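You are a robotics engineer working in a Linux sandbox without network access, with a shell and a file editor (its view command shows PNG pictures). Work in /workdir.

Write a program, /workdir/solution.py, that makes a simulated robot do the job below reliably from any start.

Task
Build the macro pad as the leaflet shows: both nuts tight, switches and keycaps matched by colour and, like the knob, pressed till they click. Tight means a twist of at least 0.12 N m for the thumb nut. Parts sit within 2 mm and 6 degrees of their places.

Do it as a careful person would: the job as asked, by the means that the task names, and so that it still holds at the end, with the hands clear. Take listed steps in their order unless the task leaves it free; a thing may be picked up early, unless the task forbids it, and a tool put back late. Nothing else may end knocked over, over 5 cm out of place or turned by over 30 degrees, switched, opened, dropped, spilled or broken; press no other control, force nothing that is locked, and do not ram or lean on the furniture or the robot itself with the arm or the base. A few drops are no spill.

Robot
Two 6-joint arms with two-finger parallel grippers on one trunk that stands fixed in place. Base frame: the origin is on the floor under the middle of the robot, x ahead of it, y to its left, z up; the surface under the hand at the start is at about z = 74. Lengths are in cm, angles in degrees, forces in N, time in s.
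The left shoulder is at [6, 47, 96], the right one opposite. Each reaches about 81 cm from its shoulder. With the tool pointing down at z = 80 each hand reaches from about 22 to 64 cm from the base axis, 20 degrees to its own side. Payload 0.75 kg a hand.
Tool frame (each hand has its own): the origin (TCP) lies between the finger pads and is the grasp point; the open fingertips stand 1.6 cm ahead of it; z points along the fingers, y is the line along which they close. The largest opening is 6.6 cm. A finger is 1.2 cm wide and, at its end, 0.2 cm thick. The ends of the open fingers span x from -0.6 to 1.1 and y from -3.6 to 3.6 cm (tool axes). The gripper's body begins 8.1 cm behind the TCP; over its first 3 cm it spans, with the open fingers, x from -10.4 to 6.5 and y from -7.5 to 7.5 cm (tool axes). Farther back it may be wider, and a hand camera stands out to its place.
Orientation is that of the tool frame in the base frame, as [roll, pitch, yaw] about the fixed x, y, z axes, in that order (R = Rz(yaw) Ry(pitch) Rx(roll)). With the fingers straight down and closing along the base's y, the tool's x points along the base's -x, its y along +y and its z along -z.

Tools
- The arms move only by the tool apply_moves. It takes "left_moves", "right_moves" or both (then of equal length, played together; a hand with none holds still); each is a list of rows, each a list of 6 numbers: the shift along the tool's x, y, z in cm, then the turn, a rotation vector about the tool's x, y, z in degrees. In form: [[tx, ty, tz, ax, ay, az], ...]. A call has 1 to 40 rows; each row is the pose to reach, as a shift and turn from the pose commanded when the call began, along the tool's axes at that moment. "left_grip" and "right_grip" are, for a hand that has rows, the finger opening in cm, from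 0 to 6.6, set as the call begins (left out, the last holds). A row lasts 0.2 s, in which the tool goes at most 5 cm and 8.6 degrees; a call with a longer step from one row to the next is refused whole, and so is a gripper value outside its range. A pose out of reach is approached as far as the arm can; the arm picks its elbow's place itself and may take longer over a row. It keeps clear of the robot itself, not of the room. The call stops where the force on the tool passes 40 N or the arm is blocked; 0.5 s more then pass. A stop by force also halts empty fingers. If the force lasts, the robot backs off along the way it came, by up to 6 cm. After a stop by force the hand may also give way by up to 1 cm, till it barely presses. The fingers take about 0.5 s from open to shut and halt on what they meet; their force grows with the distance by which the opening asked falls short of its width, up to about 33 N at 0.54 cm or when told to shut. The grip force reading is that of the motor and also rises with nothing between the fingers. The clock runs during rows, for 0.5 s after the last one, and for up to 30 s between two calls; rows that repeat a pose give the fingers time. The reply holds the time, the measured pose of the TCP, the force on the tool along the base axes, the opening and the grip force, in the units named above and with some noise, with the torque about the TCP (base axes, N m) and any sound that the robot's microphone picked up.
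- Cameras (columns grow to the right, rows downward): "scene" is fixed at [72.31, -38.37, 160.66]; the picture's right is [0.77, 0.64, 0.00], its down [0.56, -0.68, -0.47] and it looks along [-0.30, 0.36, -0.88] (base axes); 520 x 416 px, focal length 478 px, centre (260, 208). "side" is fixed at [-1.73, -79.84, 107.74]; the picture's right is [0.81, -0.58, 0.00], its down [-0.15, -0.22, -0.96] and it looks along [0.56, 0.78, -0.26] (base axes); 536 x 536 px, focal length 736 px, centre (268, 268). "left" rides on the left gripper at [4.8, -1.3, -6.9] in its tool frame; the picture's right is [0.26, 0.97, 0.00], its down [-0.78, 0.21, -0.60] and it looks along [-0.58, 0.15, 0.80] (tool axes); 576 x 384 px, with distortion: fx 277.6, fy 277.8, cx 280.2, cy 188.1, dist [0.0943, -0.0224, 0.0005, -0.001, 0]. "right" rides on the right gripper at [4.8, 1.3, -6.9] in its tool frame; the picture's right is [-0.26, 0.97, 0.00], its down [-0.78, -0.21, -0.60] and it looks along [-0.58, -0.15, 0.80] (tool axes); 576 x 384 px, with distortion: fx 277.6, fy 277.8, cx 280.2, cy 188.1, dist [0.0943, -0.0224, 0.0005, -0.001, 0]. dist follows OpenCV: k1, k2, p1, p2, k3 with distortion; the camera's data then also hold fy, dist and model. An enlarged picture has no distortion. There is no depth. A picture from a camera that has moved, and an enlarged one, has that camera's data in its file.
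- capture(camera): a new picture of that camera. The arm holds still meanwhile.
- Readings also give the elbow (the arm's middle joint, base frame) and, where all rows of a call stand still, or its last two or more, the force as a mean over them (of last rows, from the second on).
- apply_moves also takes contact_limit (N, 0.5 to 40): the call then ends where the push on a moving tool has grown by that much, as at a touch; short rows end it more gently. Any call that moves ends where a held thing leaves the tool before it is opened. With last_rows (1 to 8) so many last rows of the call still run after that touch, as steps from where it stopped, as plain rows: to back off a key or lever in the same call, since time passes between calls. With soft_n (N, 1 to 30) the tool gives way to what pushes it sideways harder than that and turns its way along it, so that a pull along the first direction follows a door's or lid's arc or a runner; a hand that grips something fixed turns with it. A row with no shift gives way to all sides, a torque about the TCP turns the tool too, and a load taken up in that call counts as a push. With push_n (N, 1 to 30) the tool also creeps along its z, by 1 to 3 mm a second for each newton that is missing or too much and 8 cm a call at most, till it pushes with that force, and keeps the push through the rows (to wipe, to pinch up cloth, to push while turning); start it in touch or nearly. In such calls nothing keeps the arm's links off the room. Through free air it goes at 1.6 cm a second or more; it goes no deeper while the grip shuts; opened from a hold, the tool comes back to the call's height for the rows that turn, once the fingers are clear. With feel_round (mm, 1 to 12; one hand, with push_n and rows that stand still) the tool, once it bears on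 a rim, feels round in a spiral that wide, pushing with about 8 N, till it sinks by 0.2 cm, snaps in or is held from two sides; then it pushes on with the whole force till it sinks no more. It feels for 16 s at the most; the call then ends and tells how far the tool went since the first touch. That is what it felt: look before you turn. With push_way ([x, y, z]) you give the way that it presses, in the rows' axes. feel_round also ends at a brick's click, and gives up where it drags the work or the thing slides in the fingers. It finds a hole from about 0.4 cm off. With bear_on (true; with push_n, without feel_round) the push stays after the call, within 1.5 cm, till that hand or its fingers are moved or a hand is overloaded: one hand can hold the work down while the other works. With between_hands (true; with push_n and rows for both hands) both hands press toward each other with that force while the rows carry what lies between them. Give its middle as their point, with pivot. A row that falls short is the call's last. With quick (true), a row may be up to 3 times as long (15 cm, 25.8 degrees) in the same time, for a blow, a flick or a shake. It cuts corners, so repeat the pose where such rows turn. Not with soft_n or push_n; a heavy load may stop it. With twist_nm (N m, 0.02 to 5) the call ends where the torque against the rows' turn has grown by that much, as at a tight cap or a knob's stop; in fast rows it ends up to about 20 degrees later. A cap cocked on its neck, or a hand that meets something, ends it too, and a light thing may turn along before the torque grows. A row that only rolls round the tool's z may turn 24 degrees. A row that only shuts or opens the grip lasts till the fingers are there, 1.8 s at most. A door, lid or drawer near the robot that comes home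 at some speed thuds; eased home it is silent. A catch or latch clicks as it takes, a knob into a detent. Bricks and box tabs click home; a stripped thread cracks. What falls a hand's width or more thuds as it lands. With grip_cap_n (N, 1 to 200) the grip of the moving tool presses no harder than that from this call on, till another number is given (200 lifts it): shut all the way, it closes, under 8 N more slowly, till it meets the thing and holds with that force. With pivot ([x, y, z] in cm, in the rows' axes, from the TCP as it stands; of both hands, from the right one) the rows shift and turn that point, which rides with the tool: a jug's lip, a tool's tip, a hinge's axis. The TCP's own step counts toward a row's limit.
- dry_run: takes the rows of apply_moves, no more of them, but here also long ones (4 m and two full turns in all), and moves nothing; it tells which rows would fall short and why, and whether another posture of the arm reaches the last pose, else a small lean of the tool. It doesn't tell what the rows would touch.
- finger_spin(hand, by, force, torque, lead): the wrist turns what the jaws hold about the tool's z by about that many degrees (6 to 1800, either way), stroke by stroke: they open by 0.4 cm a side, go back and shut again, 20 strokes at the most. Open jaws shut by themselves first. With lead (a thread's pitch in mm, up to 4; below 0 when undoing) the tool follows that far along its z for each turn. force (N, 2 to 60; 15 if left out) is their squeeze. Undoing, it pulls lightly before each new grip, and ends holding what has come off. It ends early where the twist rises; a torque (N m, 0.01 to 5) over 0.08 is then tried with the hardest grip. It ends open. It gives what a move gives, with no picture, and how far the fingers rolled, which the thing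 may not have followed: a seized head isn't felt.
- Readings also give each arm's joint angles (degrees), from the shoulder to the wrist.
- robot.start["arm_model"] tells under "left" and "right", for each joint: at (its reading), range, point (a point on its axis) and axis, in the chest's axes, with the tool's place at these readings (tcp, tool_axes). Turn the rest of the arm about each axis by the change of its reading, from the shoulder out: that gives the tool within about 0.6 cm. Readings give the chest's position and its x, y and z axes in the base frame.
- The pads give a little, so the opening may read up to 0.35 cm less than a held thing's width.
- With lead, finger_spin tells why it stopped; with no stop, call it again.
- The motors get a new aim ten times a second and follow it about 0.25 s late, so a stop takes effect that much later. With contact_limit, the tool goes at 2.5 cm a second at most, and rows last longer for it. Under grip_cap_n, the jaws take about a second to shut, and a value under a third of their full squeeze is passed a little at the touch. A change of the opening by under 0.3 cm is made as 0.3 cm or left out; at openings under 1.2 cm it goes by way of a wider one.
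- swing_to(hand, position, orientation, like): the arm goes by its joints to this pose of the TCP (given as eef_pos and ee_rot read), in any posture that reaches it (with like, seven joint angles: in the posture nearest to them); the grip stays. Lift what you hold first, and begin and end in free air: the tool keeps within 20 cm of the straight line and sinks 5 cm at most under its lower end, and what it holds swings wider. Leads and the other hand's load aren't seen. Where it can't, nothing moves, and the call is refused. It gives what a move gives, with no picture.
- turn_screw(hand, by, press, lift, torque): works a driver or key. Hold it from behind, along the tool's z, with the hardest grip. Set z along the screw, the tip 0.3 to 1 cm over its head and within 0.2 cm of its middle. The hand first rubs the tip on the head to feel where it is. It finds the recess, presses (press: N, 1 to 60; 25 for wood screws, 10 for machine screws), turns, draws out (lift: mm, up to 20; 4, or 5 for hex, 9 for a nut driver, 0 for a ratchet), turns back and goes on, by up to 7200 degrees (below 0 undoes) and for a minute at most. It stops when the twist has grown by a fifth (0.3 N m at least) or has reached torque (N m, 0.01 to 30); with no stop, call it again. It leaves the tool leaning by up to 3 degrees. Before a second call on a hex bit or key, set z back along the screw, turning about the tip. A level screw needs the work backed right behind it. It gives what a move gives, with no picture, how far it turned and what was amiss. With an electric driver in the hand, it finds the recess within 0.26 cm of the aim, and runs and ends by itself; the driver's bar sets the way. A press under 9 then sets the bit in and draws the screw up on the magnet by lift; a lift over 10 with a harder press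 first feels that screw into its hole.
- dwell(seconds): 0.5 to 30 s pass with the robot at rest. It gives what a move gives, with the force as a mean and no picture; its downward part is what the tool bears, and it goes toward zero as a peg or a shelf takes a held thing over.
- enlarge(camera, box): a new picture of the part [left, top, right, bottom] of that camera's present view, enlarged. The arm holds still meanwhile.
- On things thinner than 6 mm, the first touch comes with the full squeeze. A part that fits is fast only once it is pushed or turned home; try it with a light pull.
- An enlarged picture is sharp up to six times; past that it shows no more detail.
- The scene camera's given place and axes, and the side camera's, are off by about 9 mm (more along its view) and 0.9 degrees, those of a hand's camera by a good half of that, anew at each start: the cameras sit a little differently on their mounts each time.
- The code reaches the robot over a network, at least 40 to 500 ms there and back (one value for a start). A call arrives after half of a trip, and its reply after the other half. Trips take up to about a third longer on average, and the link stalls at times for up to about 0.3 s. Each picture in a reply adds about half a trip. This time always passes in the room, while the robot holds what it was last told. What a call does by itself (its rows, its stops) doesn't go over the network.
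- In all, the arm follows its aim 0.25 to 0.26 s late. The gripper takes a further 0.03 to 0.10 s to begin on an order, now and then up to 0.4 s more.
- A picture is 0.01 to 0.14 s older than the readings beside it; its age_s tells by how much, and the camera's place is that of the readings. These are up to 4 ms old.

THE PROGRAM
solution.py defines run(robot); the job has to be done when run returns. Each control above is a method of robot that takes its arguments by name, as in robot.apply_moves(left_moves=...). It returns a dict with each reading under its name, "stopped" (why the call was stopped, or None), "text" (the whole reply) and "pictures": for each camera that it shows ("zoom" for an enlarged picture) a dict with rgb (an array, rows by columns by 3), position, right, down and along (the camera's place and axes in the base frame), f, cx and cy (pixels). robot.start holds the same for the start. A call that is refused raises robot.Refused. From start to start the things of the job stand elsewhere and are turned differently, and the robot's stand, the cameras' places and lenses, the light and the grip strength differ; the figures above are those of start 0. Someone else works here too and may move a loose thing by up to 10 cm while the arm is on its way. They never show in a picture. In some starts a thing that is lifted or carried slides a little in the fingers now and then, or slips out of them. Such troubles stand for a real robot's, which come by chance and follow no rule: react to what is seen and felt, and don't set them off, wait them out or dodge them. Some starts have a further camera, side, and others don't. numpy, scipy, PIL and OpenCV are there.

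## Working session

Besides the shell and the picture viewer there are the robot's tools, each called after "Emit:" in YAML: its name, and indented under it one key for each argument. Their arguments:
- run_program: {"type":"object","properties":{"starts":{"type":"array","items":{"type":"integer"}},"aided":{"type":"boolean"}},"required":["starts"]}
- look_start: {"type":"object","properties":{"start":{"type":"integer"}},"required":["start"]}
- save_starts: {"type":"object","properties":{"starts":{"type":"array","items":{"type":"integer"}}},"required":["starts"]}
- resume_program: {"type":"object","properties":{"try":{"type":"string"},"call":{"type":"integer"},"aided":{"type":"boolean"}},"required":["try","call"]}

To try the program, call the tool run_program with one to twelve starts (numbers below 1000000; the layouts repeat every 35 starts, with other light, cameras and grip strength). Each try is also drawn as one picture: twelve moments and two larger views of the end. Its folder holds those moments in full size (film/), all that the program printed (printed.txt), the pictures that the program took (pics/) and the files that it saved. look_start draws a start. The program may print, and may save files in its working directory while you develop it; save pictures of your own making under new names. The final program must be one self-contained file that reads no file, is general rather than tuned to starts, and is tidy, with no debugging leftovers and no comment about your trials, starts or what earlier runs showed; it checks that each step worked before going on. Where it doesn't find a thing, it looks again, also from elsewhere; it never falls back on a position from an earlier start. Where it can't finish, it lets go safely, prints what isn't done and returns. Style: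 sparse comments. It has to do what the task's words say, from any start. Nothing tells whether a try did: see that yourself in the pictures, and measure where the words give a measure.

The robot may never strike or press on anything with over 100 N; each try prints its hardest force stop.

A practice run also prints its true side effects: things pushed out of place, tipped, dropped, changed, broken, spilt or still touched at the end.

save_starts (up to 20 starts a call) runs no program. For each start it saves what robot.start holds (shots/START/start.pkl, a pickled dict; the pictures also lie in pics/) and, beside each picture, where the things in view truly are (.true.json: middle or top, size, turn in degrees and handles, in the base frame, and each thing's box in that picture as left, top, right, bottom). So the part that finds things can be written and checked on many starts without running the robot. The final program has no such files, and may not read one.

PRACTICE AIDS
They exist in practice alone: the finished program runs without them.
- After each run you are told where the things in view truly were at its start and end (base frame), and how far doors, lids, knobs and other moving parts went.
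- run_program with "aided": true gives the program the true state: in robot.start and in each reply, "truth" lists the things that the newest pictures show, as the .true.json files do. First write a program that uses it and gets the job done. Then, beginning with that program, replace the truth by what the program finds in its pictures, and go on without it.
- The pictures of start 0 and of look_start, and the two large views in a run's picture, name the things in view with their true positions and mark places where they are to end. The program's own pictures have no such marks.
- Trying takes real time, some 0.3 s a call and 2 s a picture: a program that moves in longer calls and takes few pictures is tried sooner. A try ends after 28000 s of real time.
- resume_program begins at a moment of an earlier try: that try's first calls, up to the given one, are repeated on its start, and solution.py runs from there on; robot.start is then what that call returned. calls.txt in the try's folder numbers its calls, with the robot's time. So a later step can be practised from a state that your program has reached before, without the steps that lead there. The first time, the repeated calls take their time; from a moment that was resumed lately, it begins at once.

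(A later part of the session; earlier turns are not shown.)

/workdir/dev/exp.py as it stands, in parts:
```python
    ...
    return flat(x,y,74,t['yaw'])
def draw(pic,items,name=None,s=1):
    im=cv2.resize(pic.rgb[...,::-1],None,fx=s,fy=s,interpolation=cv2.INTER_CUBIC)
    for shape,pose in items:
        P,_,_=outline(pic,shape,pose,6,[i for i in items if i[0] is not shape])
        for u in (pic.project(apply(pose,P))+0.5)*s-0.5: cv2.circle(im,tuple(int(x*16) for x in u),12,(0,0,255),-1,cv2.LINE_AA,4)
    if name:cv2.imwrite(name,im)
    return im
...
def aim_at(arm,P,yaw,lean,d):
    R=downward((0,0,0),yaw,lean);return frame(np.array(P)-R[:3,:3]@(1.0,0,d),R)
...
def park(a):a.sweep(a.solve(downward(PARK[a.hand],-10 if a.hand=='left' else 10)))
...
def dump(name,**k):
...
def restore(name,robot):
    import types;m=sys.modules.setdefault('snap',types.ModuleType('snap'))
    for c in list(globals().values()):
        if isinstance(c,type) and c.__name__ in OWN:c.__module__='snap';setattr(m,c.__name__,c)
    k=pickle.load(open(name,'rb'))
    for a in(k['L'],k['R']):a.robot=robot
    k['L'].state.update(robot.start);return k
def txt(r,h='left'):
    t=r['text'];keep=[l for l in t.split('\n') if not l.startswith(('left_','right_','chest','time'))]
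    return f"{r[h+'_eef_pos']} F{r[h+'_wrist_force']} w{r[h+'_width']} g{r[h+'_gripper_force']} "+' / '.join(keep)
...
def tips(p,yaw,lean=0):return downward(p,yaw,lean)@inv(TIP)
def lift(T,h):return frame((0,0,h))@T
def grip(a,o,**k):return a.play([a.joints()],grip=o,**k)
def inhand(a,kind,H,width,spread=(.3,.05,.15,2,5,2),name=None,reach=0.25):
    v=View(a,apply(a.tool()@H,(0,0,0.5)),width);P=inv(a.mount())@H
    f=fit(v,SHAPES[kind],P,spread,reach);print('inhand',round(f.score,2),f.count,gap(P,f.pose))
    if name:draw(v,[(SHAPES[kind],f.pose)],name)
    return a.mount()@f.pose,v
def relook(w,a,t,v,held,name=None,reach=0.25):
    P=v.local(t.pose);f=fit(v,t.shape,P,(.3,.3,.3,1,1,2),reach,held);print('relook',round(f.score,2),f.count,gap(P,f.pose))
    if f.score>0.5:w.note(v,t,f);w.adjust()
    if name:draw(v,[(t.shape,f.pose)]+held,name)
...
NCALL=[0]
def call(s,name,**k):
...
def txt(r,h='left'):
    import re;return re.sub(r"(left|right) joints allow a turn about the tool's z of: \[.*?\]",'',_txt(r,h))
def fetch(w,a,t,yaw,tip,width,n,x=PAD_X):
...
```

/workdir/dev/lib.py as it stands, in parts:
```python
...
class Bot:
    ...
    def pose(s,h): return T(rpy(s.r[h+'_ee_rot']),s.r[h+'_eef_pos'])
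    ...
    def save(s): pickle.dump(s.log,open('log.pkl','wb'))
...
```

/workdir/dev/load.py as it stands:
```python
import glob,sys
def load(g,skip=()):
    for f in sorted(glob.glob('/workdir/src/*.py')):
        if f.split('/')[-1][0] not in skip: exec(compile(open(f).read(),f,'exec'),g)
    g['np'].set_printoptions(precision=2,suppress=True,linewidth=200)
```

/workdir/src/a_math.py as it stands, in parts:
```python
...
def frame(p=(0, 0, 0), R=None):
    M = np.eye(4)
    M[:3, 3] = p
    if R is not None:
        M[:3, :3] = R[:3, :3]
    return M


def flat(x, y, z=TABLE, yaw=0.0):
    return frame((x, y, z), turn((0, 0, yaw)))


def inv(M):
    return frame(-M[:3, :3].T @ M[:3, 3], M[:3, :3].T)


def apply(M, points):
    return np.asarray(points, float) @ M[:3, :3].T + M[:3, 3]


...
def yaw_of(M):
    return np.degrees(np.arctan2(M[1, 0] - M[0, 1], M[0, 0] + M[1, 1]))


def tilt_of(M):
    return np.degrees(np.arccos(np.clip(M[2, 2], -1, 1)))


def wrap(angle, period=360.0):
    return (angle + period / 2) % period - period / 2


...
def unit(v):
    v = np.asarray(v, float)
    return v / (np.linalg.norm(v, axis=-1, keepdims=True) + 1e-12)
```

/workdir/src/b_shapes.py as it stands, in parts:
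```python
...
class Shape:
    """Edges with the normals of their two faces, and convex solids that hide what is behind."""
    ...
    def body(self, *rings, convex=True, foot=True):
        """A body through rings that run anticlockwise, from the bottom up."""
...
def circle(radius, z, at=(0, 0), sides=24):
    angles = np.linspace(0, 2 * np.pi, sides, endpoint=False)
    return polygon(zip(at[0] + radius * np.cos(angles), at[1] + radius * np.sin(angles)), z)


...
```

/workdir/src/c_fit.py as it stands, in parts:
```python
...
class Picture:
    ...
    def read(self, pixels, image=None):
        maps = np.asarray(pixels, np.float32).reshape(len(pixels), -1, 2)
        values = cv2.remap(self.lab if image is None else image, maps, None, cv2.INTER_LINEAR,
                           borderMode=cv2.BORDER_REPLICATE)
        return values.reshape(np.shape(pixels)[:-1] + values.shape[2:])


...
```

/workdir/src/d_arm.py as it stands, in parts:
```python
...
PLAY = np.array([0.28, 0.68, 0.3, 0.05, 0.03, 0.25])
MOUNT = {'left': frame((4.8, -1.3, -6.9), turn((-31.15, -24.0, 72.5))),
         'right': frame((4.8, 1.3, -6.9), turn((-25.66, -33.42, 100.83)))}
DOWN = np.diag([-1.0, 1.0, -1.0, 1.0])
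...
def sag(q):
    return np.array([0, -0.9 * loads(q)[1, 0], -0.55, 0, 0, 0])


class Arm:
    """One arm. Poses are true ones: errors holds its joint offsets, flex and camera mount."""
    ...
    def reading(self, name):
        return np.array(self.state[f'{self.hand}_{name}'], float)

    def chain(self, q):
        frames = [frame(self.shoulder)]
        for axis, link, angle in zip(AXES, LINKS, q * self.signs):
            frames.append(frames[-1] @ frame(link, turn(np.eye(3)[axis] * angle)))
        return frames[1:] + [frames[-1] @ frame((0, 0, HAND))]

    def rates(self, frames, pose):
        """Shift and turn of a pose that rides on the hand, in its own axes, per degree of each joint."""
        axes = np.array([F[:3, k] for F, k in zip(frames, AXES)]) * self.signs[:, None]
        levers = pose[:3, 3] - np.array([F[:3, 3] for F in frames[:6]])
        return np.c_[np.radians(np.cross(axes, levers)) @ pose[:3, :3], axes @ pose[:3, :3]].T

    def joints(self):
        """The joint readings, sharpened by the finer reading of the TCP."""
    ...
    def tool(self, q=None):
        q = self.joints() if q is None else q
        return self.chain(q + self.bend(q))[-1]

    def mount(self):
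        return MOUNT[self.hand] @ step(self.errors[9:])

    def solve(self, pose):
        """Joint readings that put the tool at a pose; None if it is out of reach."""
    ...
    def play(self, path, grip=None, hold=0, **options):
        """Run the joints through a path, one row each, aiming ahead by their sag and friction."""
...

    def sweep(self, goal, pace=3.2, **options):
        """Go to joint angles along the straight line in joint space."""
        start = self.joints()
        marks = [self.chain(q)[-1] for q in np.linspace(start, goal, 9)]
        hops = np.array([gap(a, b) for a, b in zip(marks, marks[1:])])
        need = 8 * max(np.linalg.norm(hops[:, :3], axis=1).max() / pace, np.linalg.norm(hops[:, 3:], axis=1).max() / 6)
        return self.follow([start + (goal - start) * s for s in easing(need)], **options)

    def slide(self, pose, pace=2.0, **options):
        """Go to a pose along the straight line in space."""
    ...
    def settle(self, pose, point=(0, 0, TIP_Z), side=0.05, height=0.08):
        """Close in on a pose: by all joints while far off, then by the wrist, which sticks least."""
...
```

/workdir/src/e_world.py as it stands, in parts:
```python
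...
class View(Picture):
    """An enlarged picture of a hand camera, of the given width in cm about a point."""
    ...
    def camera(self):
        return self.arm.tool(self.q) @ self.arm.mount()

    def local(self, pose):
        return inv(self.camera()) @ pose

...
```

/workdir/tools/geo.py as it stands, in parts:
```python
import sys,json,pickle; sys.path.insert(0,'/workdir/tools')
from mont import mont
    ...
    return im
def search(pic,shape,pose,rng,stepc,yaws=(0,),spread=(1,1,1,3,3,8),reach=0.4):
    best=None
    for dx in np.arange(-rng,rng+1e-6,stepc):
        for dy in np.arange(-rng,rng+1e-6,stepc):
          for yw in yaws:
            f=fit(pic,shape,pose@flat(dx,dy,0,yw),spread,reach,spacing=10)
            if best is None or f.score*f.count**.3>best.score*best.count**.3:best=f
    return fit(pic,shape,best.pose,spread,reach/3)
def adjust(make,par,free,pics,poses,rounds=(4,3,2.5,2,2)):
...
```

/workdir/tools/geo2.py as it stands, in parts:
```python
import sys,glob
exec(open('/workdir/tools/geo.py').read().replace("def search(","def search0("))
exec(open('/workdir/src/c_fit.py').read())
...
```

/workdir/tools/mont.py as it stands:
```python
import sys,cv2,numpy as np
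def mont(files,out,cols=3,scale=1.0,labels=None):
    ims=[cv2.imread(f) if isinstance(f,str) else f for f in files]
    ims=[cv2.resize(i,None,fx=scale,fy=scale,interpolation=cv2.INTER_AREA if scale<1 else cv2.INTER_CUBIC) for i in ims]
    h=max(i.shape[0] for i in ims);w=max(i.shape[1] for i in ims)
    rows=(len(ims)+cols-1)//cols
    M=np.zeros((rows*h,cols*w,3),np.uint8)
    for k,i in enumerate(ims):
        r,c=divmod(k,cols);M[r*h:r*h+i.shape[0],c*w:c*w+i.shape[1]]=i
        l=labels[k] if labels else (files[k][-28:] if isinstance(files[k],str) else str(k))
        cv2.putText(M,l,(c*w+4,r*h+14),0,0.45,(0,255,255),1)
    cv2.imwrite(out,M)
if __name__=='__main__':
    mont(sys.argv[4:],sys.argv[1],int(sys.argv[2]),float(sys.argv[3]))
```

```bash
cd /workdir
python3 - <<'E'
s=open('/workdir/src/d_arm.py').read()
s=s.replace('''    def sweep(''','''    def stay(self, grip=None, rows=1, **options):
        options[f'{self.hand}_moves'] = [[0.0] * 6] * rows
        if grip is not None:
            options[f'{self.hand}_grip'] = float(np.clip(grip, 0, 6.6))
        return self.call('apply_moves', **options)

    def sweep(''')
open('/workdir/src/d_arm.py','w').write(s)
s=open('/workdir/dev/exp.py').read()
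s=s.replace("def grip(a,o,**k):return a.play([a.joints()],grip=o,**k)","def grip(a,o,hold=0,**k):return a.stay(o,1+hold,**k)")
open('/workdir/dev/exp.py','w').write(s)
E
cat > solution.py <<'E'
import sys; sys.path.insert(0,'/workdir/dev')
from load import load; load(globals()); exec(open('/workdir/dev/exp.py').read())
def run(robot):
    k=restore('/workdir/runs/020_start3/s.pkl',robot);L,R,w,T,pad=k['L'],k['R'],k['w'],k['T'],k['pad']
    for n,(i,seat,off,mode) in enumerate(((9,'yellow',(0,0),'push'),(6,'orange',(0.15,0.1),'feel'),(7,'blue',(0.0,0.0),'feel'))):
        t=T[i];H=fetch(w,L,t,-60,0.6,1.55,f's{n}');print(H[:3,3])
        S=lambda:pad.pose@frame((*SEATS[seat],0.03))
        D=lambda:S()@frame((*off,0))@flat(0,0,0,wrap(yaw_of(L.tool()@H)-yaw_of(L.tool()@DOWN),360)//45*0+90*round(wrap(yaw_of(L.tool()@H)-yaw_of(L.tool()@DOWN))/90))@inv(H)
        D0=D();L.sweep(L.solve(lift(D0,4.5)));v=View(L,apply(S(),(0,0,0.5)),12);relook(w,L,pad,v,[(t.shape,inv(L.mount())@H)],f's{n}3.png');D0=D()
        L.slide(lift(D0,0.8));print(L.settle(lift(D0,0.75)))
        if mode=='push':
            r=L.slide(lift(D0,-0.1),pace=0.15,contact_limit=5);print(txt(r),gap(D0,L.tool()))
            for f in(8,15,22,28):
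                r=L.stay(rows=10,push_n=f);print(f,txt(r),gap(D0,L.tool()))
        else:
            r=L.stay(rows=5,push_n=25,feel_round=3);print(txt(r),gap(D0,L.tool()))
        H,v=inhand(L,'switch',H,6,(.2,.03,.3,1,5,2),f's{n}4.png')
        grip(L,2.3);L.slide(lift(L.tool(),3.5))
        v=View(L,apply(S(),(0,0,0.5)),8);g=fit(v,pad.shape,v.local(pad.pose),(.3,.3,.3,1,1,2),0.3,[(t.shape,v.local(S()))]);N=g.pose@frame((*SEATS[seat],0.03))
        f=max((fit(v,t.shape,N@frame((0,0,z)),(.05,.05,.5,2,2,2),0.12,[(pad.shape,g.pose)]) for z in(0,.15,.3,.45)),key=lambda f:f.score);print('seat',gap(N,f.pose),f.score,'pad',gap(v.local(pad.pose),g.pose));draw(v,[(t.shape,f.pose),(pad.shape,g.pose)],f's{n}5.png')
    dump('s.pkl',L=L,R=R,w=w,T=T,pad=pad)
E
```

```text
(no output)
```

Emit:
resume_program:
  try: "020_start3"
  call: 172

```text
start 3: the program ran to its end; ended at 576 s after 84 calls; force stops 0; side effects: none; picture: runs/022_start3/film.png
truly, at the start (base frame, cm): macro pad case middle [53.6, 16.0, 75.6], turned -85.0 degrees; circuit board middle [41.7, 43.9, 76.2], turned -85.0 degrees; switch plate middle [50.5, 38.7, 75.5], turned -78.0 degrees; thumb nut middle [39.5, 7.7, 74.5], turned 111.0 degrees; thumb nut middle [47.1, 5.1, 74.5], turned -47.0 degrees; pad switch middle [42.1, -6.2, 74.8], turned 56.0 degrees; pad switch middle [38.8, 1.1, 74.8], turned -158.0 degrees; pad switch middle [33.7, -0.8, 74.8], turned -27.0 degrees; pad switch middle [37.3, -20.4, 74.8], turned -96.0 degrees; pad switch middle [38.1, 12.7, 74.8], turned -51.0 degrees; pad switch middle [51.1, -9.7, 74.8], turned -108.0 degrees; pad switch middle [46.8, -8.6, 74.8], turned -51.0 degrees; pad keycap middle [43.7, 12.0, 74.6], turned -73.0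 degrees; pad keycap middle [48.0, -3.6, 74.6], turned -90.0 degrees; pad keycap middle [54.1, -1.4, 74.6], turned -5.0 degrees; pad keycap middle [45.3, -13.4, 74.6], turned -162.0 degrees
truly, at the end (base frame, cm): macro pad case middle [46.4, 21.6, 75.6], turned -75.0 degrees; circuit board middle [46.7, 21.7, 76.5], turned -75.0 degrees; switch plate middle [46.4, 21.7, 76.0], turned -75.0 degrees; thumb nut middle [44.7, 27.8, 76.9], turned -51.0 degrees; thumb nut middle [47.1, 5.1, 74.5], turned -47.0 degrees; pad switch middle [42.1, -6.2, 74.8], turned 56.0 degrees; pad switch middle [48.3, 23.2, 77.1], turned -165.0 degrees; pad switch middle [44.7, 22.5, 76.7], turned -75.0 degrees; pad switch middle [37.3, -20.4, 74.8], turned -96.0 degrees; pad switch middle [48.3, 20.9, 76.6], turned -75.0 degrees; pad switch middle [51.1, -9.7, 74.8], turned -108.0 degrees; pad switch middle [46.8, -8.6, 74.8], turned -51.0 degrees; pad keycap middle [43.7, 12.0, 74.6], turned -73.0 degrees; pad keycap middle [48.0, -3.6, 74.6], turned -90.0 degrees; pad keycap middle [54.1, -1.4, 74.6], turned -5.0 degrees; pad keycap middle [45.3, -13.4, 74.6], turned -162.0 degrees
l switch 0.69 innov [ 0.04 -0.11 -0.1   0.3   0.26 -0.01]
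[ 0.04 -0.03  0.    0.19 -0.1   0.25]
[38.4, 12.4, 76.24] F[-2.1, 2.3, 2.2] w1.43 g23.0 
inhand 0.69 498 [ 0.01  0.01 -0.02 -0.78  0.44  0.31]
[0.39 0.01 2.29]
relook 0.94 523 [ 0.13 -0.06 -0.01 -0.18 -0.13  0.11]
[ 0.01  0.04  0.02  0.19 -0.05 -0.01]
[48.3, 20.35, 78.15] F[-2.7, 1.3, 3.5] w1.43 g23.1  [-0.1   0.01 -0.05 -0.29 -0.07  0.22]
8 [48.37, 20.34, 78.12] F[-5.4, 4.0, 9.5] w1.43 g22.9  [-0.13  0.08 -0.02 -0.4  -0.18  0.21]
15 [48.39, 20.33, 78.1] F[-9.8, 4.3, 14.8] w1.43 g23.0  [-0.14  0.09  0.   -0.38 -0.25  0.17]
22 [48.4, 20.34, 77.99] F[-12.2, 5.8, 22.9] w1.43 g23.5  / heard: snap [-0.13  0.1   0.11 -0.34 -0.24  0.16]
28 [48.42, 20.33, 77.98] F[-15.3, 9.1, 29.4] w1.43 g23.1  [-0.15  0.12  0.12 -0.41 -0.28  0.17]
inhand 0.61 422 [-0.01 -0.02  0.13 -0.49 -1.66 -0.15]
seat [ 0.03 -0.01 -0.09 -0.95  0.26 -0.27] 0.7094929587258019 pad [ 0.08  0.07 -0.01  0.05 -0.01 -0.11]
l switch 0.68 innov [ 0.12  0.11 -0.17 -0.56  0.82  0.66]
[-0.04  0.01 -0.1   0.09 -0.42 -0.02]
[38.96, 0.68, 76.18] F[4.1, -4.0, 0.2] w1.46 g23.2 
inhand 0.74 492 [ 0.12  0.01  0.02 -0.22  0.02  0.16]
[0.31 0.01 2.18]
relook 0.95 535 [ 0.07  0.09  0.   -0.02  0.12 -0.14]
[ 0.01 -0.11 -0.01  0.54  0.12  0.01]
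[48.41, 22.8, 78.33] F[-4.5, 0.9, 7.9] w1.46 g22.5  / the left tool went since the first touch: [0.26, 0.06, -0.05] [-0.25  0.62 -0.34 -1.22 -1.02  0.18]
inhand 0.69 434 [-0.02 -0.01  0.05 -0.82  1.47  0.07]
seat [ 0.02  0.02 -0.07 -0.46 -1.06  0.61] 0.3196702058274506 pad [ 0.04  0.07 -0.01  0.27 -0.11  0.13]
l switch 0.69 innov [-0.09 -0.17  0.01 -0.56  0.42 -0.68]
[-0.01 -0.01  0.04 -0.02 -0.11  0.06]
[33.99, -1.03, 76.33] F[-1.6, 3.1, 1.7] w1.43 g23.8 
inhand 0.69 498 [ 0.06  0.03  0.04 -1.05  0.26  0.44]
[0.35 0.03 2.3 ]
relook 0.89 499 [ 0.07  0.07  0.01 -0.07 -0.01  0.07]
[ 0.01  0.01  0.08 -0.3  -0.19 -0.12]
  STOP 80 stopped in row 5 (left hand): it sank and bears again, or is held from two sides; the commanded pose is now th
[44.59, 22.16, 78.01] F[-1.9, 1.7, 1.8] w1.44 g23.5  / the left tool went since the first touch: [-0.26, 0.28, -0.52] / stopped in row 5 (left hand): it sank and bears again, or is held from two sides; the commanded pose is now the measured one [ 0.04  0.09  0.1  -0.4  -0.65  0.93]
inhand 0.72 436 [-0.03 -0.01  0.04 -0.37  1.18  0.24]
seat [-0.09  0.01  0.5   1.64 -2.05  1.22] 0.40742772060763516 pad [-0.1   0.08  0.04  0.17  0.11 -0.14]
```

```bash
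cd /workdir
cat > solution.py <<'E'
import sys; sys.path.insert(0,'/workdir/dev')
from load import load; load(globals()); exec(open('/workdir/dev/exp.py').read())
def run(robot):
    k=restore('/workdir/runs/022_start3/s.pkl',robot);L,R,w,T,pad=k['L'],k['R'],k['w'],k['T'],k['pad']
    P=pad.pose@tips((*SEATS['yellow'],1.15-0.56+0.5),0)
    grip(L,0.7)
    def show(tag,r):
        T=L.tool();rad=unit((T[:3,3]-L.shoulder)*[1,1,0]);F=L.reading('wrist_force');d=apply(T,(PAD_X,0,TIP_Z))-apply(P,(PAD_X,0,TIP_Z))
        print(tag,'Frad %.1f Ftan %.1f Fz %.1f'%(F@rad,F@np.cross(UP,rad),F[2]),'drad %.2f dtan %.2f dz %.2f'%(d@rad,d@np.cross(UP,rad),d[2]),(L.joints()-q0)[1:5],'snap' in r['text'])
    for mode in('j2','j23','soft','way'):
        L.slide(lift(P,1.5));L.settle(lift(P,0.7));r=L.slide(P,pace=0.2);q0=L.joints();show(mode,r)
        aim=q0+sag(q0)+L.lag
        for i in range(6 if mode[0]=='j' else 2):
            if mode[0]=='j':
                d=np.array([0,0.3,0,0,0,0]) if mode=='j2' else np.array([0,0.3,0.3,0,0,0])
                r=L.call('apply_moves',left_moves=[gap(L.chain(aim)[-1],L.chain(aim+d)[-1]).tolist()]*3);aim+=d
            elif mode=='soft':r=L.stay(rows=12,push_n=(15,28)[i],soft_n=3)
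            else:
                T0=L.tool();rad=unit((T0[:3,3]-L.shoulder)*[1,1,0]);r=L.stay(rows=12,push_n=(13,24)[i],push_way=(T0[:3,:3].T@unit(-UP-0.5*rad)).tolist())
            show(i,r)
            if r['stopped'] or L.reading('wrist_force')[2]>30:break
        L.slide(lift(P,3))
E
tail -1 runs/022_start3/calls.txt
```

```text
256 575.1 s enlarge
```

Emit:
resume_program:
  try: "022_start3"
  call: 256

```text
start 3: the program ran to its end; ended at 662 s after 48 calls; force stops 0; side effects: none; picture: runs/023_start3/film.png
truly, at the start (base frame, cm): macro pad case middle [53.6, 16.0, 75.6], turned -85.0 degrees; circuit board middle [41.7, 43.9, 76.2], turned -85.0 degrees; switch plate middle [50.5, 38.7, 75.5], turned -78.0 degrees; thumb nut middle [39.5, 7.7, 74.5], turned 111.0 degrees; thumb nut middle [47.1, 5.1, 74.5], turned -47.0 degrees; pad switch middle [42.1, -6.2, 74.8], turned 56.0 degrees; pad switch middle [38.8, 1.1, 74.8], turned -158.0 degrees; pad switch middle [33.7, -0.8, 74.8], turned -27.0 degrees; pad switch middle [37.3, -20.4, 74.8], turned -96.0 degrees; pad switch middle [38.1, 12.7, 74.8], turned -51.0 degrees; pad switch middle [51.1, -9.7, 74.8], turned -108.0 degrees; pad switch middle [46.8, -8.6, 74.8], turned -51.0 degrees; pad keycap middle [43.7, 12.0, 74.6], turned -73.0 degrees; pad keycap middle [48.0, -3.6, 74.6], turned -90.0 degrees; pad keycap middle [54.1, -1.4, 74.6], turned -5.0 degrees; pad keycap middle [45.3, -13.4, 74.6], turned -162.0 degrees
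truly, at the end (base frame, cm): macro pad case middle [46.2, 21.6, 75.6], turned -75.0 degrees; circuit board middle [46.5, 21.7, 76.5], turned -75.0 degrees; switch plate middle [46.2, 21.7, 76.0], turned -75.0 degrees; thumb nut middle [44.5, 27.8, 76.9], turned -51.0 degrees; thumb nut middle [47.1, 5.1, 74.5], turned -47.0 degrees; pad switch middle [42.1, -6.2, 74.8], turned 56.0 degrees; pad switch middle [47.3, 23.3, 76.8], turned -165.0 degrees; pad switch middle [44.3, 22.6, 76.8], turned -75.0 degrees; pad switch middle [37.3, -20.4, 74.8], turned -96.0 degrees; pad switch middle [48.1, 20.9, 76.6], turned -75.0 degrees; pad switch middle [51.1, -9.7, 74.8], turned -108.0 degrees; pad switch middle [46.8, -8.6, 74.8], turned -51.0 degrees; pad keycap middle [43.7, 12.0, 74.6], turned -73.0 degrees; pad keycap middle [48.0, -3.6, 74.6], turned -90.0 degrees; pad keycap middle [54.1, -1.4, 74.6], turned -5.0 degrees; pad keycap middle [45.3, -13.4, 74.6], turned -162.0 degrees
j2 Frad -1.8 Ftan 0.6 Fz 5.2 drad 0.03 dtan 0.04 dz 0.07 [0. 0. 0. 0.] False
0 Frad -3.0 Ftan 0.4 Fz 5.4 drad 0.03 dtan 0.04 dz 0.07 [ 0.02 -0.04 -0.47  0.05] False
1 Frad -4.0 Ftan -0.6 Fz 8.7 drad 0.04 dtan 0.04 dz 0.06 [ 0.04 -0.06 -0.51  0.03] False
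2 Frad -4.0 Ftan 0.1 Fz 11.5 drad 0.04 dtan 0.03 dz 0.06 [ 0.08 -0.13 -0.36  0.14] False
3 Frad -5.0 Ftan 0.8 Fz 13.9 drad 0.04 dtan 0.04 dz 0.06 [ 0.15 -0.28 -0.35  0.32] False
4 Frad -4.6 Ftan -0.5 Fz 16.4 drad 0.06 dtan 0.05 dz 0.05 [ 0.2  -0.35 -0.35  0.36] False
5 Frad -4.4 Ftan -0.0 Fz 19.0 drad 0.06 dtan 0.05 dz 0.05 [ 0.21 -0.36 -0.36  0.35] False
j23 Frad -3.1 Ftan 1.5 Fz 2.0 drad -0.05 dtan -0.01 dz 0.09 [0. 0. 0. 0.] False
0 Frad -0.7 Ftan 1.5 Fz 7.5 drad -0.04 dtan 0.00 dz 0.08 [ 0.    0.02 -0.05 -0.06] False
1 Frad 2.4 Ftan 1.3 Fz 10.4 drad -0.04 dtan 0.00 dz 0.08 [ 0.    0.02 -0.05 -0.06] False
2 Frad 2.8 Ftan 0.4 Fz 14.3 drad -0.04 dtan 0.00 dz 0.08 [-0.02  0.06 -0.1  -0.11] False
3 Frad 4.2 Ftan 0.7 Fz 16.8 drad -0.04 dtan 0.00 dz 0.08 [-0.07  0.15 -0.1  -0.24] False
4 Frad 3.1 Ftan 1.0 Fz 19.1 drad -0.04 dtan 0.01 dz 0.07 [-0.08  0.21 -0.11 -0.31] False
5 Frad 2.9 Ftan 0.6 Fz 19.1 drad -0.04 dtan 0.01 dz 0.08 [-0.18  0.37 -0.15 -0.51] False
soft Frad -3.7 Ftan 1.4 Fz 8.1 drad 0.08 dtan 0.06 dz 0.45 [0. 0. 0. 0.] False
0 Frad -8.4 Ftan 1.0 Fz 16.2 drad 0.31 dtan 0.07 dz 0.42 [ 0.06 -0.05  0.01 -0.56] False
1 Frad -7.9 Ftan 0.4 Fz 29.1 drad 0.36 dtan 0.11 dz 0.39 [-0.17  0.45 -0.01 -1.36] False
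way Frad -1.1 Ftan -0.9 Fz 8.9 drad 0.19 dtan -0.04 dz 0.43 [0. 0. 0. 0.] False
0 Frad -1.3 Ftan -0.4 Fz 15.4 drad 0.22 dtan -0.01 dz 0.42 [-0.19  0.39 -0.01 -0.62] False
1 Frad -3.3 Ftan 0.0 Fz 29.7 drad 0.26 dtan 0.00 dz 0.42 [-1.18  2.34 -0.02 -3.22] False
```

```bash
cd /workdir
python3 - <<'E'
s=open('/workdir/src/d_arm.py').read()
s=s.replace('''    def sweep(''','''    def lean(self, force):
        """Bear down harder by a force, straight, through the give of the shoulder and the elbow."""
        q = self.joints()
        frames = self.chain(q)
        sink = frames[-1][2, :3] @ self.rates(frames, frames[-1])[:3]
        first = q + sag(q) + self.lag
        aim = first - GIVE * np.degrees(sink) / 100 * force
        hop = gap(self.chain(first)[-1], self.chain(aim)[-1])
        reply = self.call('apply_moves', **{f'{self.hand}_moves': [(hop * s).tolist() for s in (0.33, 0.67, 1, 1)]})
        now = self.joints()
        self.lag = -sag(now) if reply['stopped'] else aim - now - sag(now)
        return reply

    def sweep(''')
s=s.replace("MOUNT = {","GIVE = np.array([0, 0.2, 0.2, 0, 0, 0])\nMOUNT = {")
open('/workdir/src/d_arm.py','w').write(s)
E
cat > solution.py <<'E'
import sys; sys.path.insert(0,'/workdir/dev')
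from load import load; load(globals()); exec(open('/workdir/dev/exp.py').read())
def run(robot):
    k=restore('/workdir/runs/022_start3/s.pkl',robot);L,R,w,T,pad=k['L'],k['R'],k['w'],k['T'],k['pad']
    t=T[12];H=fetch(w,L,t,-60,0.25,1.8,'c');print(H[:3,3])
    S=lambda:pad.pose@frame((*SEATS['yellow'],-0.06))
    D=lambda:S()@flat(0,0,0.9,90*round(wrap(yaw_of(L.tool()@H)-yaw_of(L.tool()@DOWN))/90))@inv(H)
    D0=D();L.sweep(L.solve(lift(D0,4.5)));v=View(L,apply(S(),(0,0,0.5)),12);relook(w,L,pad,v,[(t.shape,inv(L.mount())@H),(SHAPES['switch'],v.local(S()))],'c3.png');D0=D()
    L.slide(lift(D0,1.0));print(L.settle(lift(D0,0.9)))
    r=L.slide(lift(D0,-0.4),pace=0.15,contact_limit=5);print(txt(r),gap(D0,L.tool()))
    for i in range(7):
        r=L.lean(6);print(txt(r),gap(D0,L.tool()))
        if 'heard' in r['text'] or L.reading('wrist_force')[2]>30:break
    L.play([L.joints()]);print(txt(L.state),gap(D0,L.tool()))
    grip(L,2.5);L.slide(lift(L.tool(),3.5))
    v=View(L,apply(S(),(0,0,1.2)),9);g=fit(v,pad.shape,v.local(pad.pose),(.3,.3,.3,1,1,2),0.3,[(t.shape,v.local(S()@frame((0,0,0.9))))]);N=g.pose@frame((*SEATS['yellow'],0))
    f=max((fit(v,t.shape,N@frame((0,0,z)),(.03,.03,.5,2,2,2),0.12) for z in(.5,.7,.9,1.1,1.3)),key=lambda f:f.score);print('seat',gap(N,f.pose),f.score,'pad',gap(v.local(pad.pose),g.pose));draw(v,[(t.shape,f.pose),(pad.shape,g.pose)],'c5.png')
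    print(NCALL);dump('s.pkl',L=L,R=R,w=w,T=T,pad=pad)
    park(L)
    for yaw,lean in((0,10),(40,10)):
        R.sweep(R.solve(aim_at(R,(44,-20,74),yaw,lean,20)));v=View(R,box=(0,0,576,384));cv2.imwrite(f'k{yaw}.png',v.rgb[...,::-1]);np.save(f'k{yaw}.npy',np.r_[v.camera().ravel(),v.f,v.c])
E
```

```text
(no output)
```

Emit:
resume_program:
  try: "022_start3"
  call: 256

```text
start 3: the program ran to its end; ended at 637 s after 35 calls; force stops 0; side effects: none; picture: runs/024_start3/film.png
truly, at the start (base frame, cm): macro pad case middle [53.6, 16.0, 75.6], turned -85.0 degrees; circuit board middle [41.7, 43.9, 76.2], turned -85.0 degrees; switch plate middle [50.5, 38.7, 75.5], turned -78.0 degrees; thumb nut middle [39.5, 7.7, 74.5], turned 111.0 degrees; thumb nut middle [47.1, 5.1, 74.5], turned -47.0 degrees; pad switch middle [42.1, -6.2, 74.8], turned 56.0 degrees; pad switch middle [38.8, 1.1, 74.8], turned -158.0 degrees; pad switch middle [33.7, -0.8, 74.8], turned -27.0 degrees; pad switch middle [37.3, -20.4, 74.8], turned -96.0 degrees; pad switch middle [38.1, 12.7, 74.8], turned -51.0 degrees; pad switch middle [51.1, -9.7, 74.8], turned -108.0 degrees; pad switch middle [46.8, -8.6, 74.8], turned -51.0 degrees; pad keycap middle [43.7, 12.0, 74.6], turned -73.0 degrees; pad keycap middle [48.0, -3.6, 74.6], turned -90.0 degrees; pad keycap middle [54.1, -1.4, 74.6], turned -5.0 degrees; pad keycap middle [45.3, -13.4, 74.6], turned -162.0 degrees
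truly, at the end (base frame, cm): macro pad case middle [46.4, 21.6, 75.6], turned -75.0 degrees; circuit board middle [46.6, 21.7, 76.5], turned -75.0 degrees; switch plate middle [46.3, 21.6, 76.0], turned -75.0 degrees; thumb nut middle [44.7, 27.8, 76.9], turned -51.0 degrees; thumb nut middle [47.1, 5.1, 74.5], turned -47.0 degrees; pad switch middle [42.1, -6.2, 74.8], turned 56.0 degrees; pad switch middle [48.0, 23.1, 77.1], turned -167.0 degrees; pad switch middle [44.4, 22.6, 76.7], turned -75.0 degrees; pad switch middle [37.3, -20.4, 74.8], turned -96.0 degrees; pad switch middle [48.2, 20.8, 76.6], turned -75.0 degrees; pad switch middle [51.1, -9.7, 74.8], turned -108.0 degrees; pad switch middle [46.8, -8.6, 74.8], turned -51.0 degrees; pad keycap middle [48.2, 20.8, 77.5], turned -75.0 degrees; pad keycap middle [48.0, -3.6, 74.6], turned -90.0 degrees; pad keycap middle [54.1, -1.4, 74.6], turned -5.0 degrees; pad keycap middle [45.3, -13.4, 74.6], turned -162.0 degrees
l cap 0.77 innov [ 0.01 -0.1   0.04 -0.54  0.05  0.19]
[ 0.13 -0.05  0.09 -0.35 -0.02 -0.17]
[43.94, 11.61, 75.98] F[-0.8, 0.6, 3.4] w1.73 g23.2 
inhand 0.78 256 [-0.05 -0.    0.08 -0.6   1.03  0.19]
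[ 0.5  -0.    1.93]
relook 0.9 516 [-0.05  0.03 -0.01  0.16 -0.07 -0.16]
[ 0.01  0.04  0.01 -0.08  0.25 -0.1 ]
  STOP 22 stopped in row 7 (left hand): the force on the tool changed by as much as was asked; the commanded pose now li
[48.3, 20.36, 79.03] F[-0.1, -1.0, 0.9] w1.73 g23.1  / stopped in row 7 (left hand): the force on the tool changed by as much as was asked; the commanded pose now lies on the row's line, as far along as the tool got [ 0.02 -0.1  -0.47  0.23 -0.25  0.  ]
[48.23, 20.44, 79.04] F[-1.0, 0.1, 2.6] w1.73 g23.0  [ 0.11 -0.14 -0.48  0.36  0.04  0.09]
[48.24, 20.44, 79.02] F[1.0, -0.8, 7.1] w1.73 g23.3  [ 0.11 -0.13 -0.47  0.3   0.07  0.02]
[48.24, 20.45, 78.99] F[2.2, -1.7, 12.1] w1.73 g22.3  [ 0.11 -0.12 -0.43  0.29  0.07  0.01]
[48.27, 20.45, 78.89] F[4.0, -2.3, 17.4] w1.73 g22.5  / heard: snap [ 0.11 -0.1  -0.34  0.22 -0.02  0.05]
[48.26, 20.45, 78.91] F[4.7, -4.0, -3.9] w1.73 g22.6  [ 0.11 -0.1  -0.36  0.24  0.06  0.12]
seat [-0.02 -0.01  1.19 -0.58  0.6  -0.09] 0.7818560996165398 pad [-0.05 -0.1  -0.01 -0.1   0.12 -0.1 ]
[30]
```

```bash
cd /workdir
r=runs/024_start3; python3 tools/mont.py view/m1.png 2 1.0 $r/c2.png $r/c5.png $r/k0.png $r/k40.png; tail -1 $r/calls.txt
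```

```text
291 636.9 s enlarge
```

View /workdir/view/m1.png

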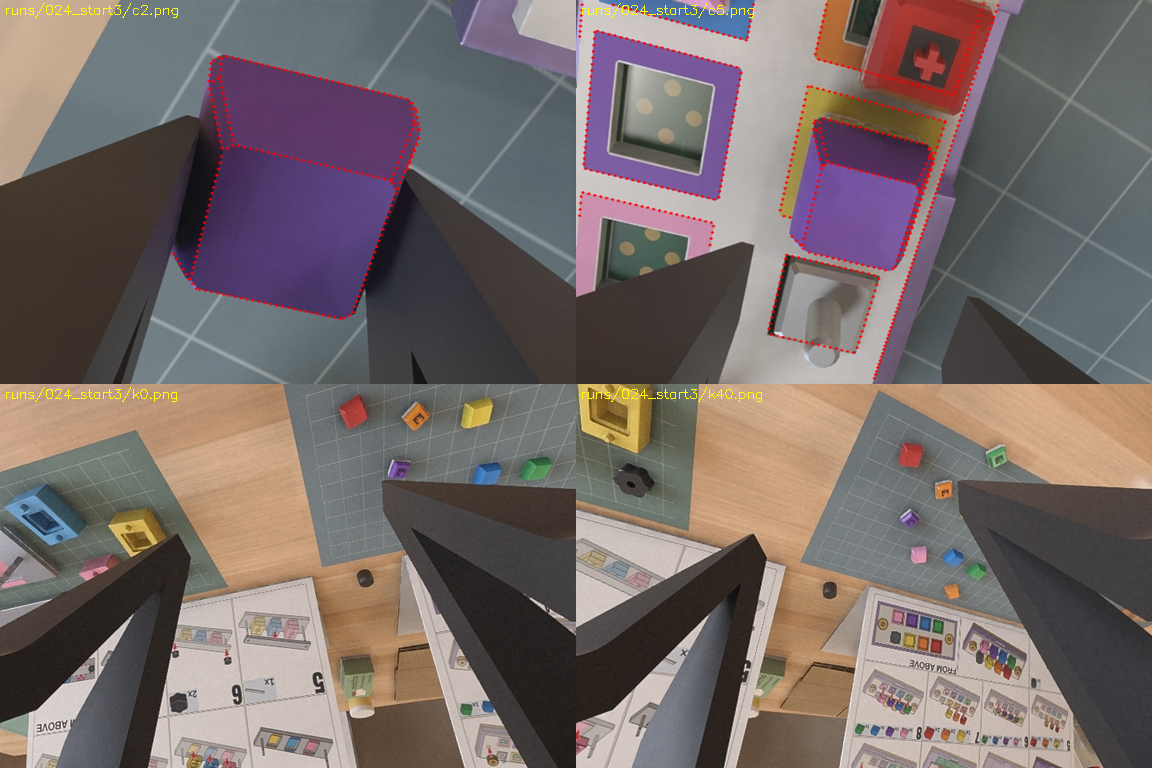

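```bash
cd /workdir && cat > solution.py <<'E'
import sys; sys.path.insert(0,'/workdir/dev')
from load import load; load(globals()); exec(open('/workdir/dev/exp.py').read())
def run(robot):
    k=restore('/workdir/runs/024_start3/s.pkl',robot);L,R,w,T,pad=k['L'],k['R'],k['w'],k['T'],k['pad']
    a=np.load('/workdir/runs/024_start3/k40.npy');C=a[:16].reshape(4,4);d=C[:3,:3]@np.r_[(np.array([829-576,590-384])-a[17:])/a[16],1];P=C[:3,3]+d*(74.8-C[2,3])/d[2];print(P)
    for i,(yaw,lean,dist) in enumerate(((20,20,8),(20,40,7),(50,35,7),(-10,35,7))):
        R.sweep(R.solve(aim_at(R,P,yaw,lean,dist)));v=View(R,P,6);cv2.imwrite(f'k{i}.png',v.rgb[...,::-1]);np.save(f'k{i}.npy',np.r_[v.camera().ravel(),v.f,v.c])
E
```

```text
(no output)
```

Emit:
resume_program:
  try: "024_start3"
  call: 291

```text
start 3: the program ran to its end; ended at 653 s after 8 calls; force stops 0; side effects: none; picture: runs/025_start3/film.png
truly, at the start (base frame, cm): macro pad case middle [53.6, 16.0, 75.6], turned -85.0 degrees; circuit board middle [41.7, 43.9, 76.2], turned -85.0 degrees; switch plate middle [50.5, 38.7, 75.5], turned -78.0 degrees; thumb nut middle [39.5, 7.7, 74.5], turned 111.0 degrees; thumb nut middle [47.1, 5.1, 74.5], turned -47.0 degrees; pad switch middle [42.1, -6.2, 74.8], turned 56.0 degrees; pad switch middle [38.8, 1.1, 74.8], turned -158.0 degrees; pad switch middle [33.7, -0.8, 74.8], turned -27.0 degrees; pad switch middle [37.3, -20.4, 74.8], turned -96.0 degrees; pad switch middle [38.1, 12.7, 74.8], turned -51.0 degrees; pad switch middle [51.1, -9.7, 74.8], turned -108.0 degrees; pad switch middle [46.8, -8.6, 74.8], turned -51.0 degrees; pad keycap middle [43.7, 12.0, 74.6], turned -73.0 degrees; pad keycap middle [48.0, -3.6, 74.6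], turned -90.0 degrees; pad keycap middle [54.1, -1.4, 74.6], turned -5.0 degrees; pad keycap middle [45.3, -13.4, 74.6], turned -162.0 degrees
truly, at the end (base frame, cm): macro pad case middle [46.4, 21.6, 75.6], turned -75.0 degrees; circuit board middle [46.6, 21.7, 76.5], turned -75.0 degrees; switch plate middle [46.3, 21.6, 76.0], turned -75.0 degrees; thumb nut middle [44.7, 27.8, 76.9], turned -51.0 degrees; thumb nut middle [47.1, 5.1, 74.5], turned -47.0 degrees; pad switch middle [42.1, -6.2, 74.8], turned 56.0 degrees; pad switch middle [48.0, 23.1, 77.1], turned -167.0 degrees; pad switch middle [44.4, 22.6, 76.7], turned -75.0 degrees; pad switch middle [37.3, -20.4, 74.8], turned -96.0 degrees; pad switch middle [48.2, 20.8, 76.6], turned -75.0 degrees; pad switch middle [51.1, -9.7, 74.8], turned -108.0 degrees; pad switch middle [46.8, -8.6, 74.8], turned -51.0 degrees; pad keycap middle [48.2, 20.8, 77.5], turned -75.0 degrees; pad keycap middle [48.0, -3.6, 74.6], turned -90.0 degrees; pad keycap middle [54.1, -1.4, 74.6], turned -5.0 degrees; pad keycap middle [45.3, -13.4, 74.6], turned -162.0 degrees
[ 65.01 -13.64  74.8 ]
```

```bash
cd /workdir && r=runs/025_start3; python3 tools/mont.py view/m1.png 2 1.0 $r/k[0-3].png
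```

```text
(no output)
```

View /workdir/view/m1.png

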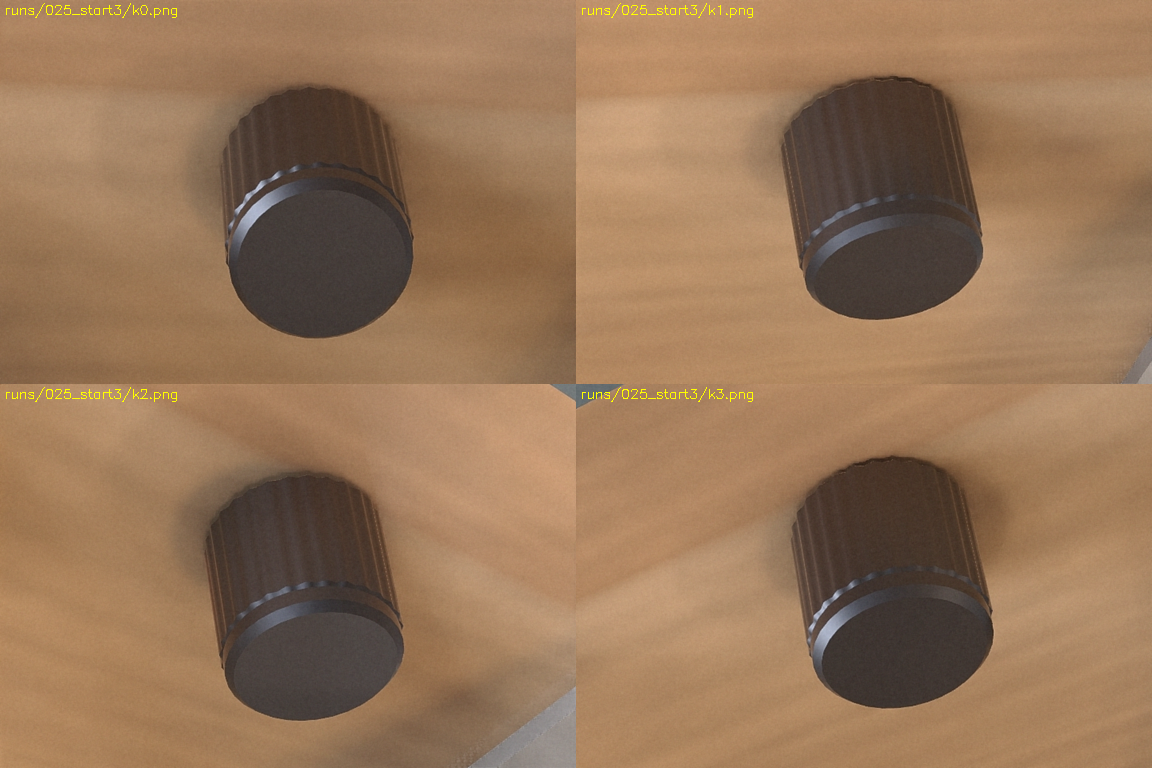

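```bash
cd /workdir && cat > /tmp/c.py <<'E'
import sys,json; sys.path.insert(0,'/workdir/dev');sys.path.insert(0,'/workdir/tools')
exec(open('/workdir/tools/geo.py').read().replace("def search(","def search0(").replace("def load(","def loadpic(").replace("def draw(","def draw0("))
from load import load; load(globals()); exec(open('/workdir/dev/exp.py').read())
import inspect
def knob(r=0.9,z0=0.04,z1=1.4,r2=0.87,z2=1.6,r3=0.78,z3=1.7):
    return Shape().body(circle(r,z0),circle(r,z1)).body(circle(r2,z1),circle(r2,z2),circle(r3,z3),foot=False)
pics=[];poses=[];cams=[]
for i in range(4):
    a=np.load(f'runs/025_start3/k{i}.npy');p=Picture(dict(rgb=cv2.imread(f'runs/025_start3/k{i}.png')[...,::-1],f=a[16],cx=a[17]+.5,cy=a[18]+.5));p.k=2;C=a[:16].reshape(4,4)
    P=inv(C)@flat(65,-13.64,74)
    f=search(p,knob(),[frame(P[:3,3]*k,P) for k in(.9,.95,1,1.05,1.1)],1,(1,1,1,1,1,1),0.06)[0];pics.append(p);poses.append(f.pose);cams.append(C);print(f.score)
d={k:v.default for k,v in inspect.signature(knob).parameters.items()}
par,poses=adjust(knob,d,[k for k in d if k not in('r','z0')],pics,poses,(8,6,4,3,2))
for C,P in zip(cams,poses):print((C@P)[:3,3],tilt_of(C@P),C[2,3])
sh=knob(**par);mont([draw(p,[(sh,q)]) for p,q in list(zip(pics,poses))],'view/m1.png',4,0.5)
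E
python3 /tmp/c.py
```

```text
0.6047504384088732
0.5155658098888982
0.5008257564244123
0.5117215409870489
med res 0.3715799700003686 {'z1': (1.326, 0.001), 'r2': (0.879, 0.001), 'z2': (1.513, 0.002), 'r3': (0.876, 0.001), 'z3': (1.509, 0.001)}
[ 64.76 -13.47  74.83] 0.7984813607189706 87.68450976921311
[ 64.5  -13.61  74.55] 0.8545937890986968 82.85478750020516
[ 64.72 -13.8   74.67] 0.5171174628728846 84.11809078769234
[ 64.63 -13.3   74.66] 0.797773120629118 84.21485978558837
```

```bash
cd /workdir && sed -i 's/r=0.9,z0=0.04,z1=1.4,r2=0.87,z2=1.6,r3=0.78,z3=1.7/r=0.96,z0=0.04,z1=1.38,r2=0.92,z2=1.56,r3=0.83,z3=1.66/; s/(8,6,4,3,2)/(2,2,2,2)/; s/,4,0.5)/,2,1)/' /tmp/c.py && python3 /tmp/c.py
```

```text
0.6537451149476644
0.7212578796943013
0.6729605206722603
0.7125771840678534
med res 0.29744906301622365 {'z1': (1.389, 0.001), 'r2': (0.937, 0.001), 'z2': (1.586, 0.002), 'r3': (0.859, 0.001), 'z3': (1.678, 0.001)}
[ 65.27 -13.37  74.01] 0.499042048975602 87.68450976921311
[ 65.21 -13.43  73.99] 0.556270934475814 82.85478750020516
[ 65.2  -13.33  74.04] 0.5215313000875643 84.11809078769234
[ 65.29 -13.48  74.03] 0.3131571036266999 84.21485978558837
```

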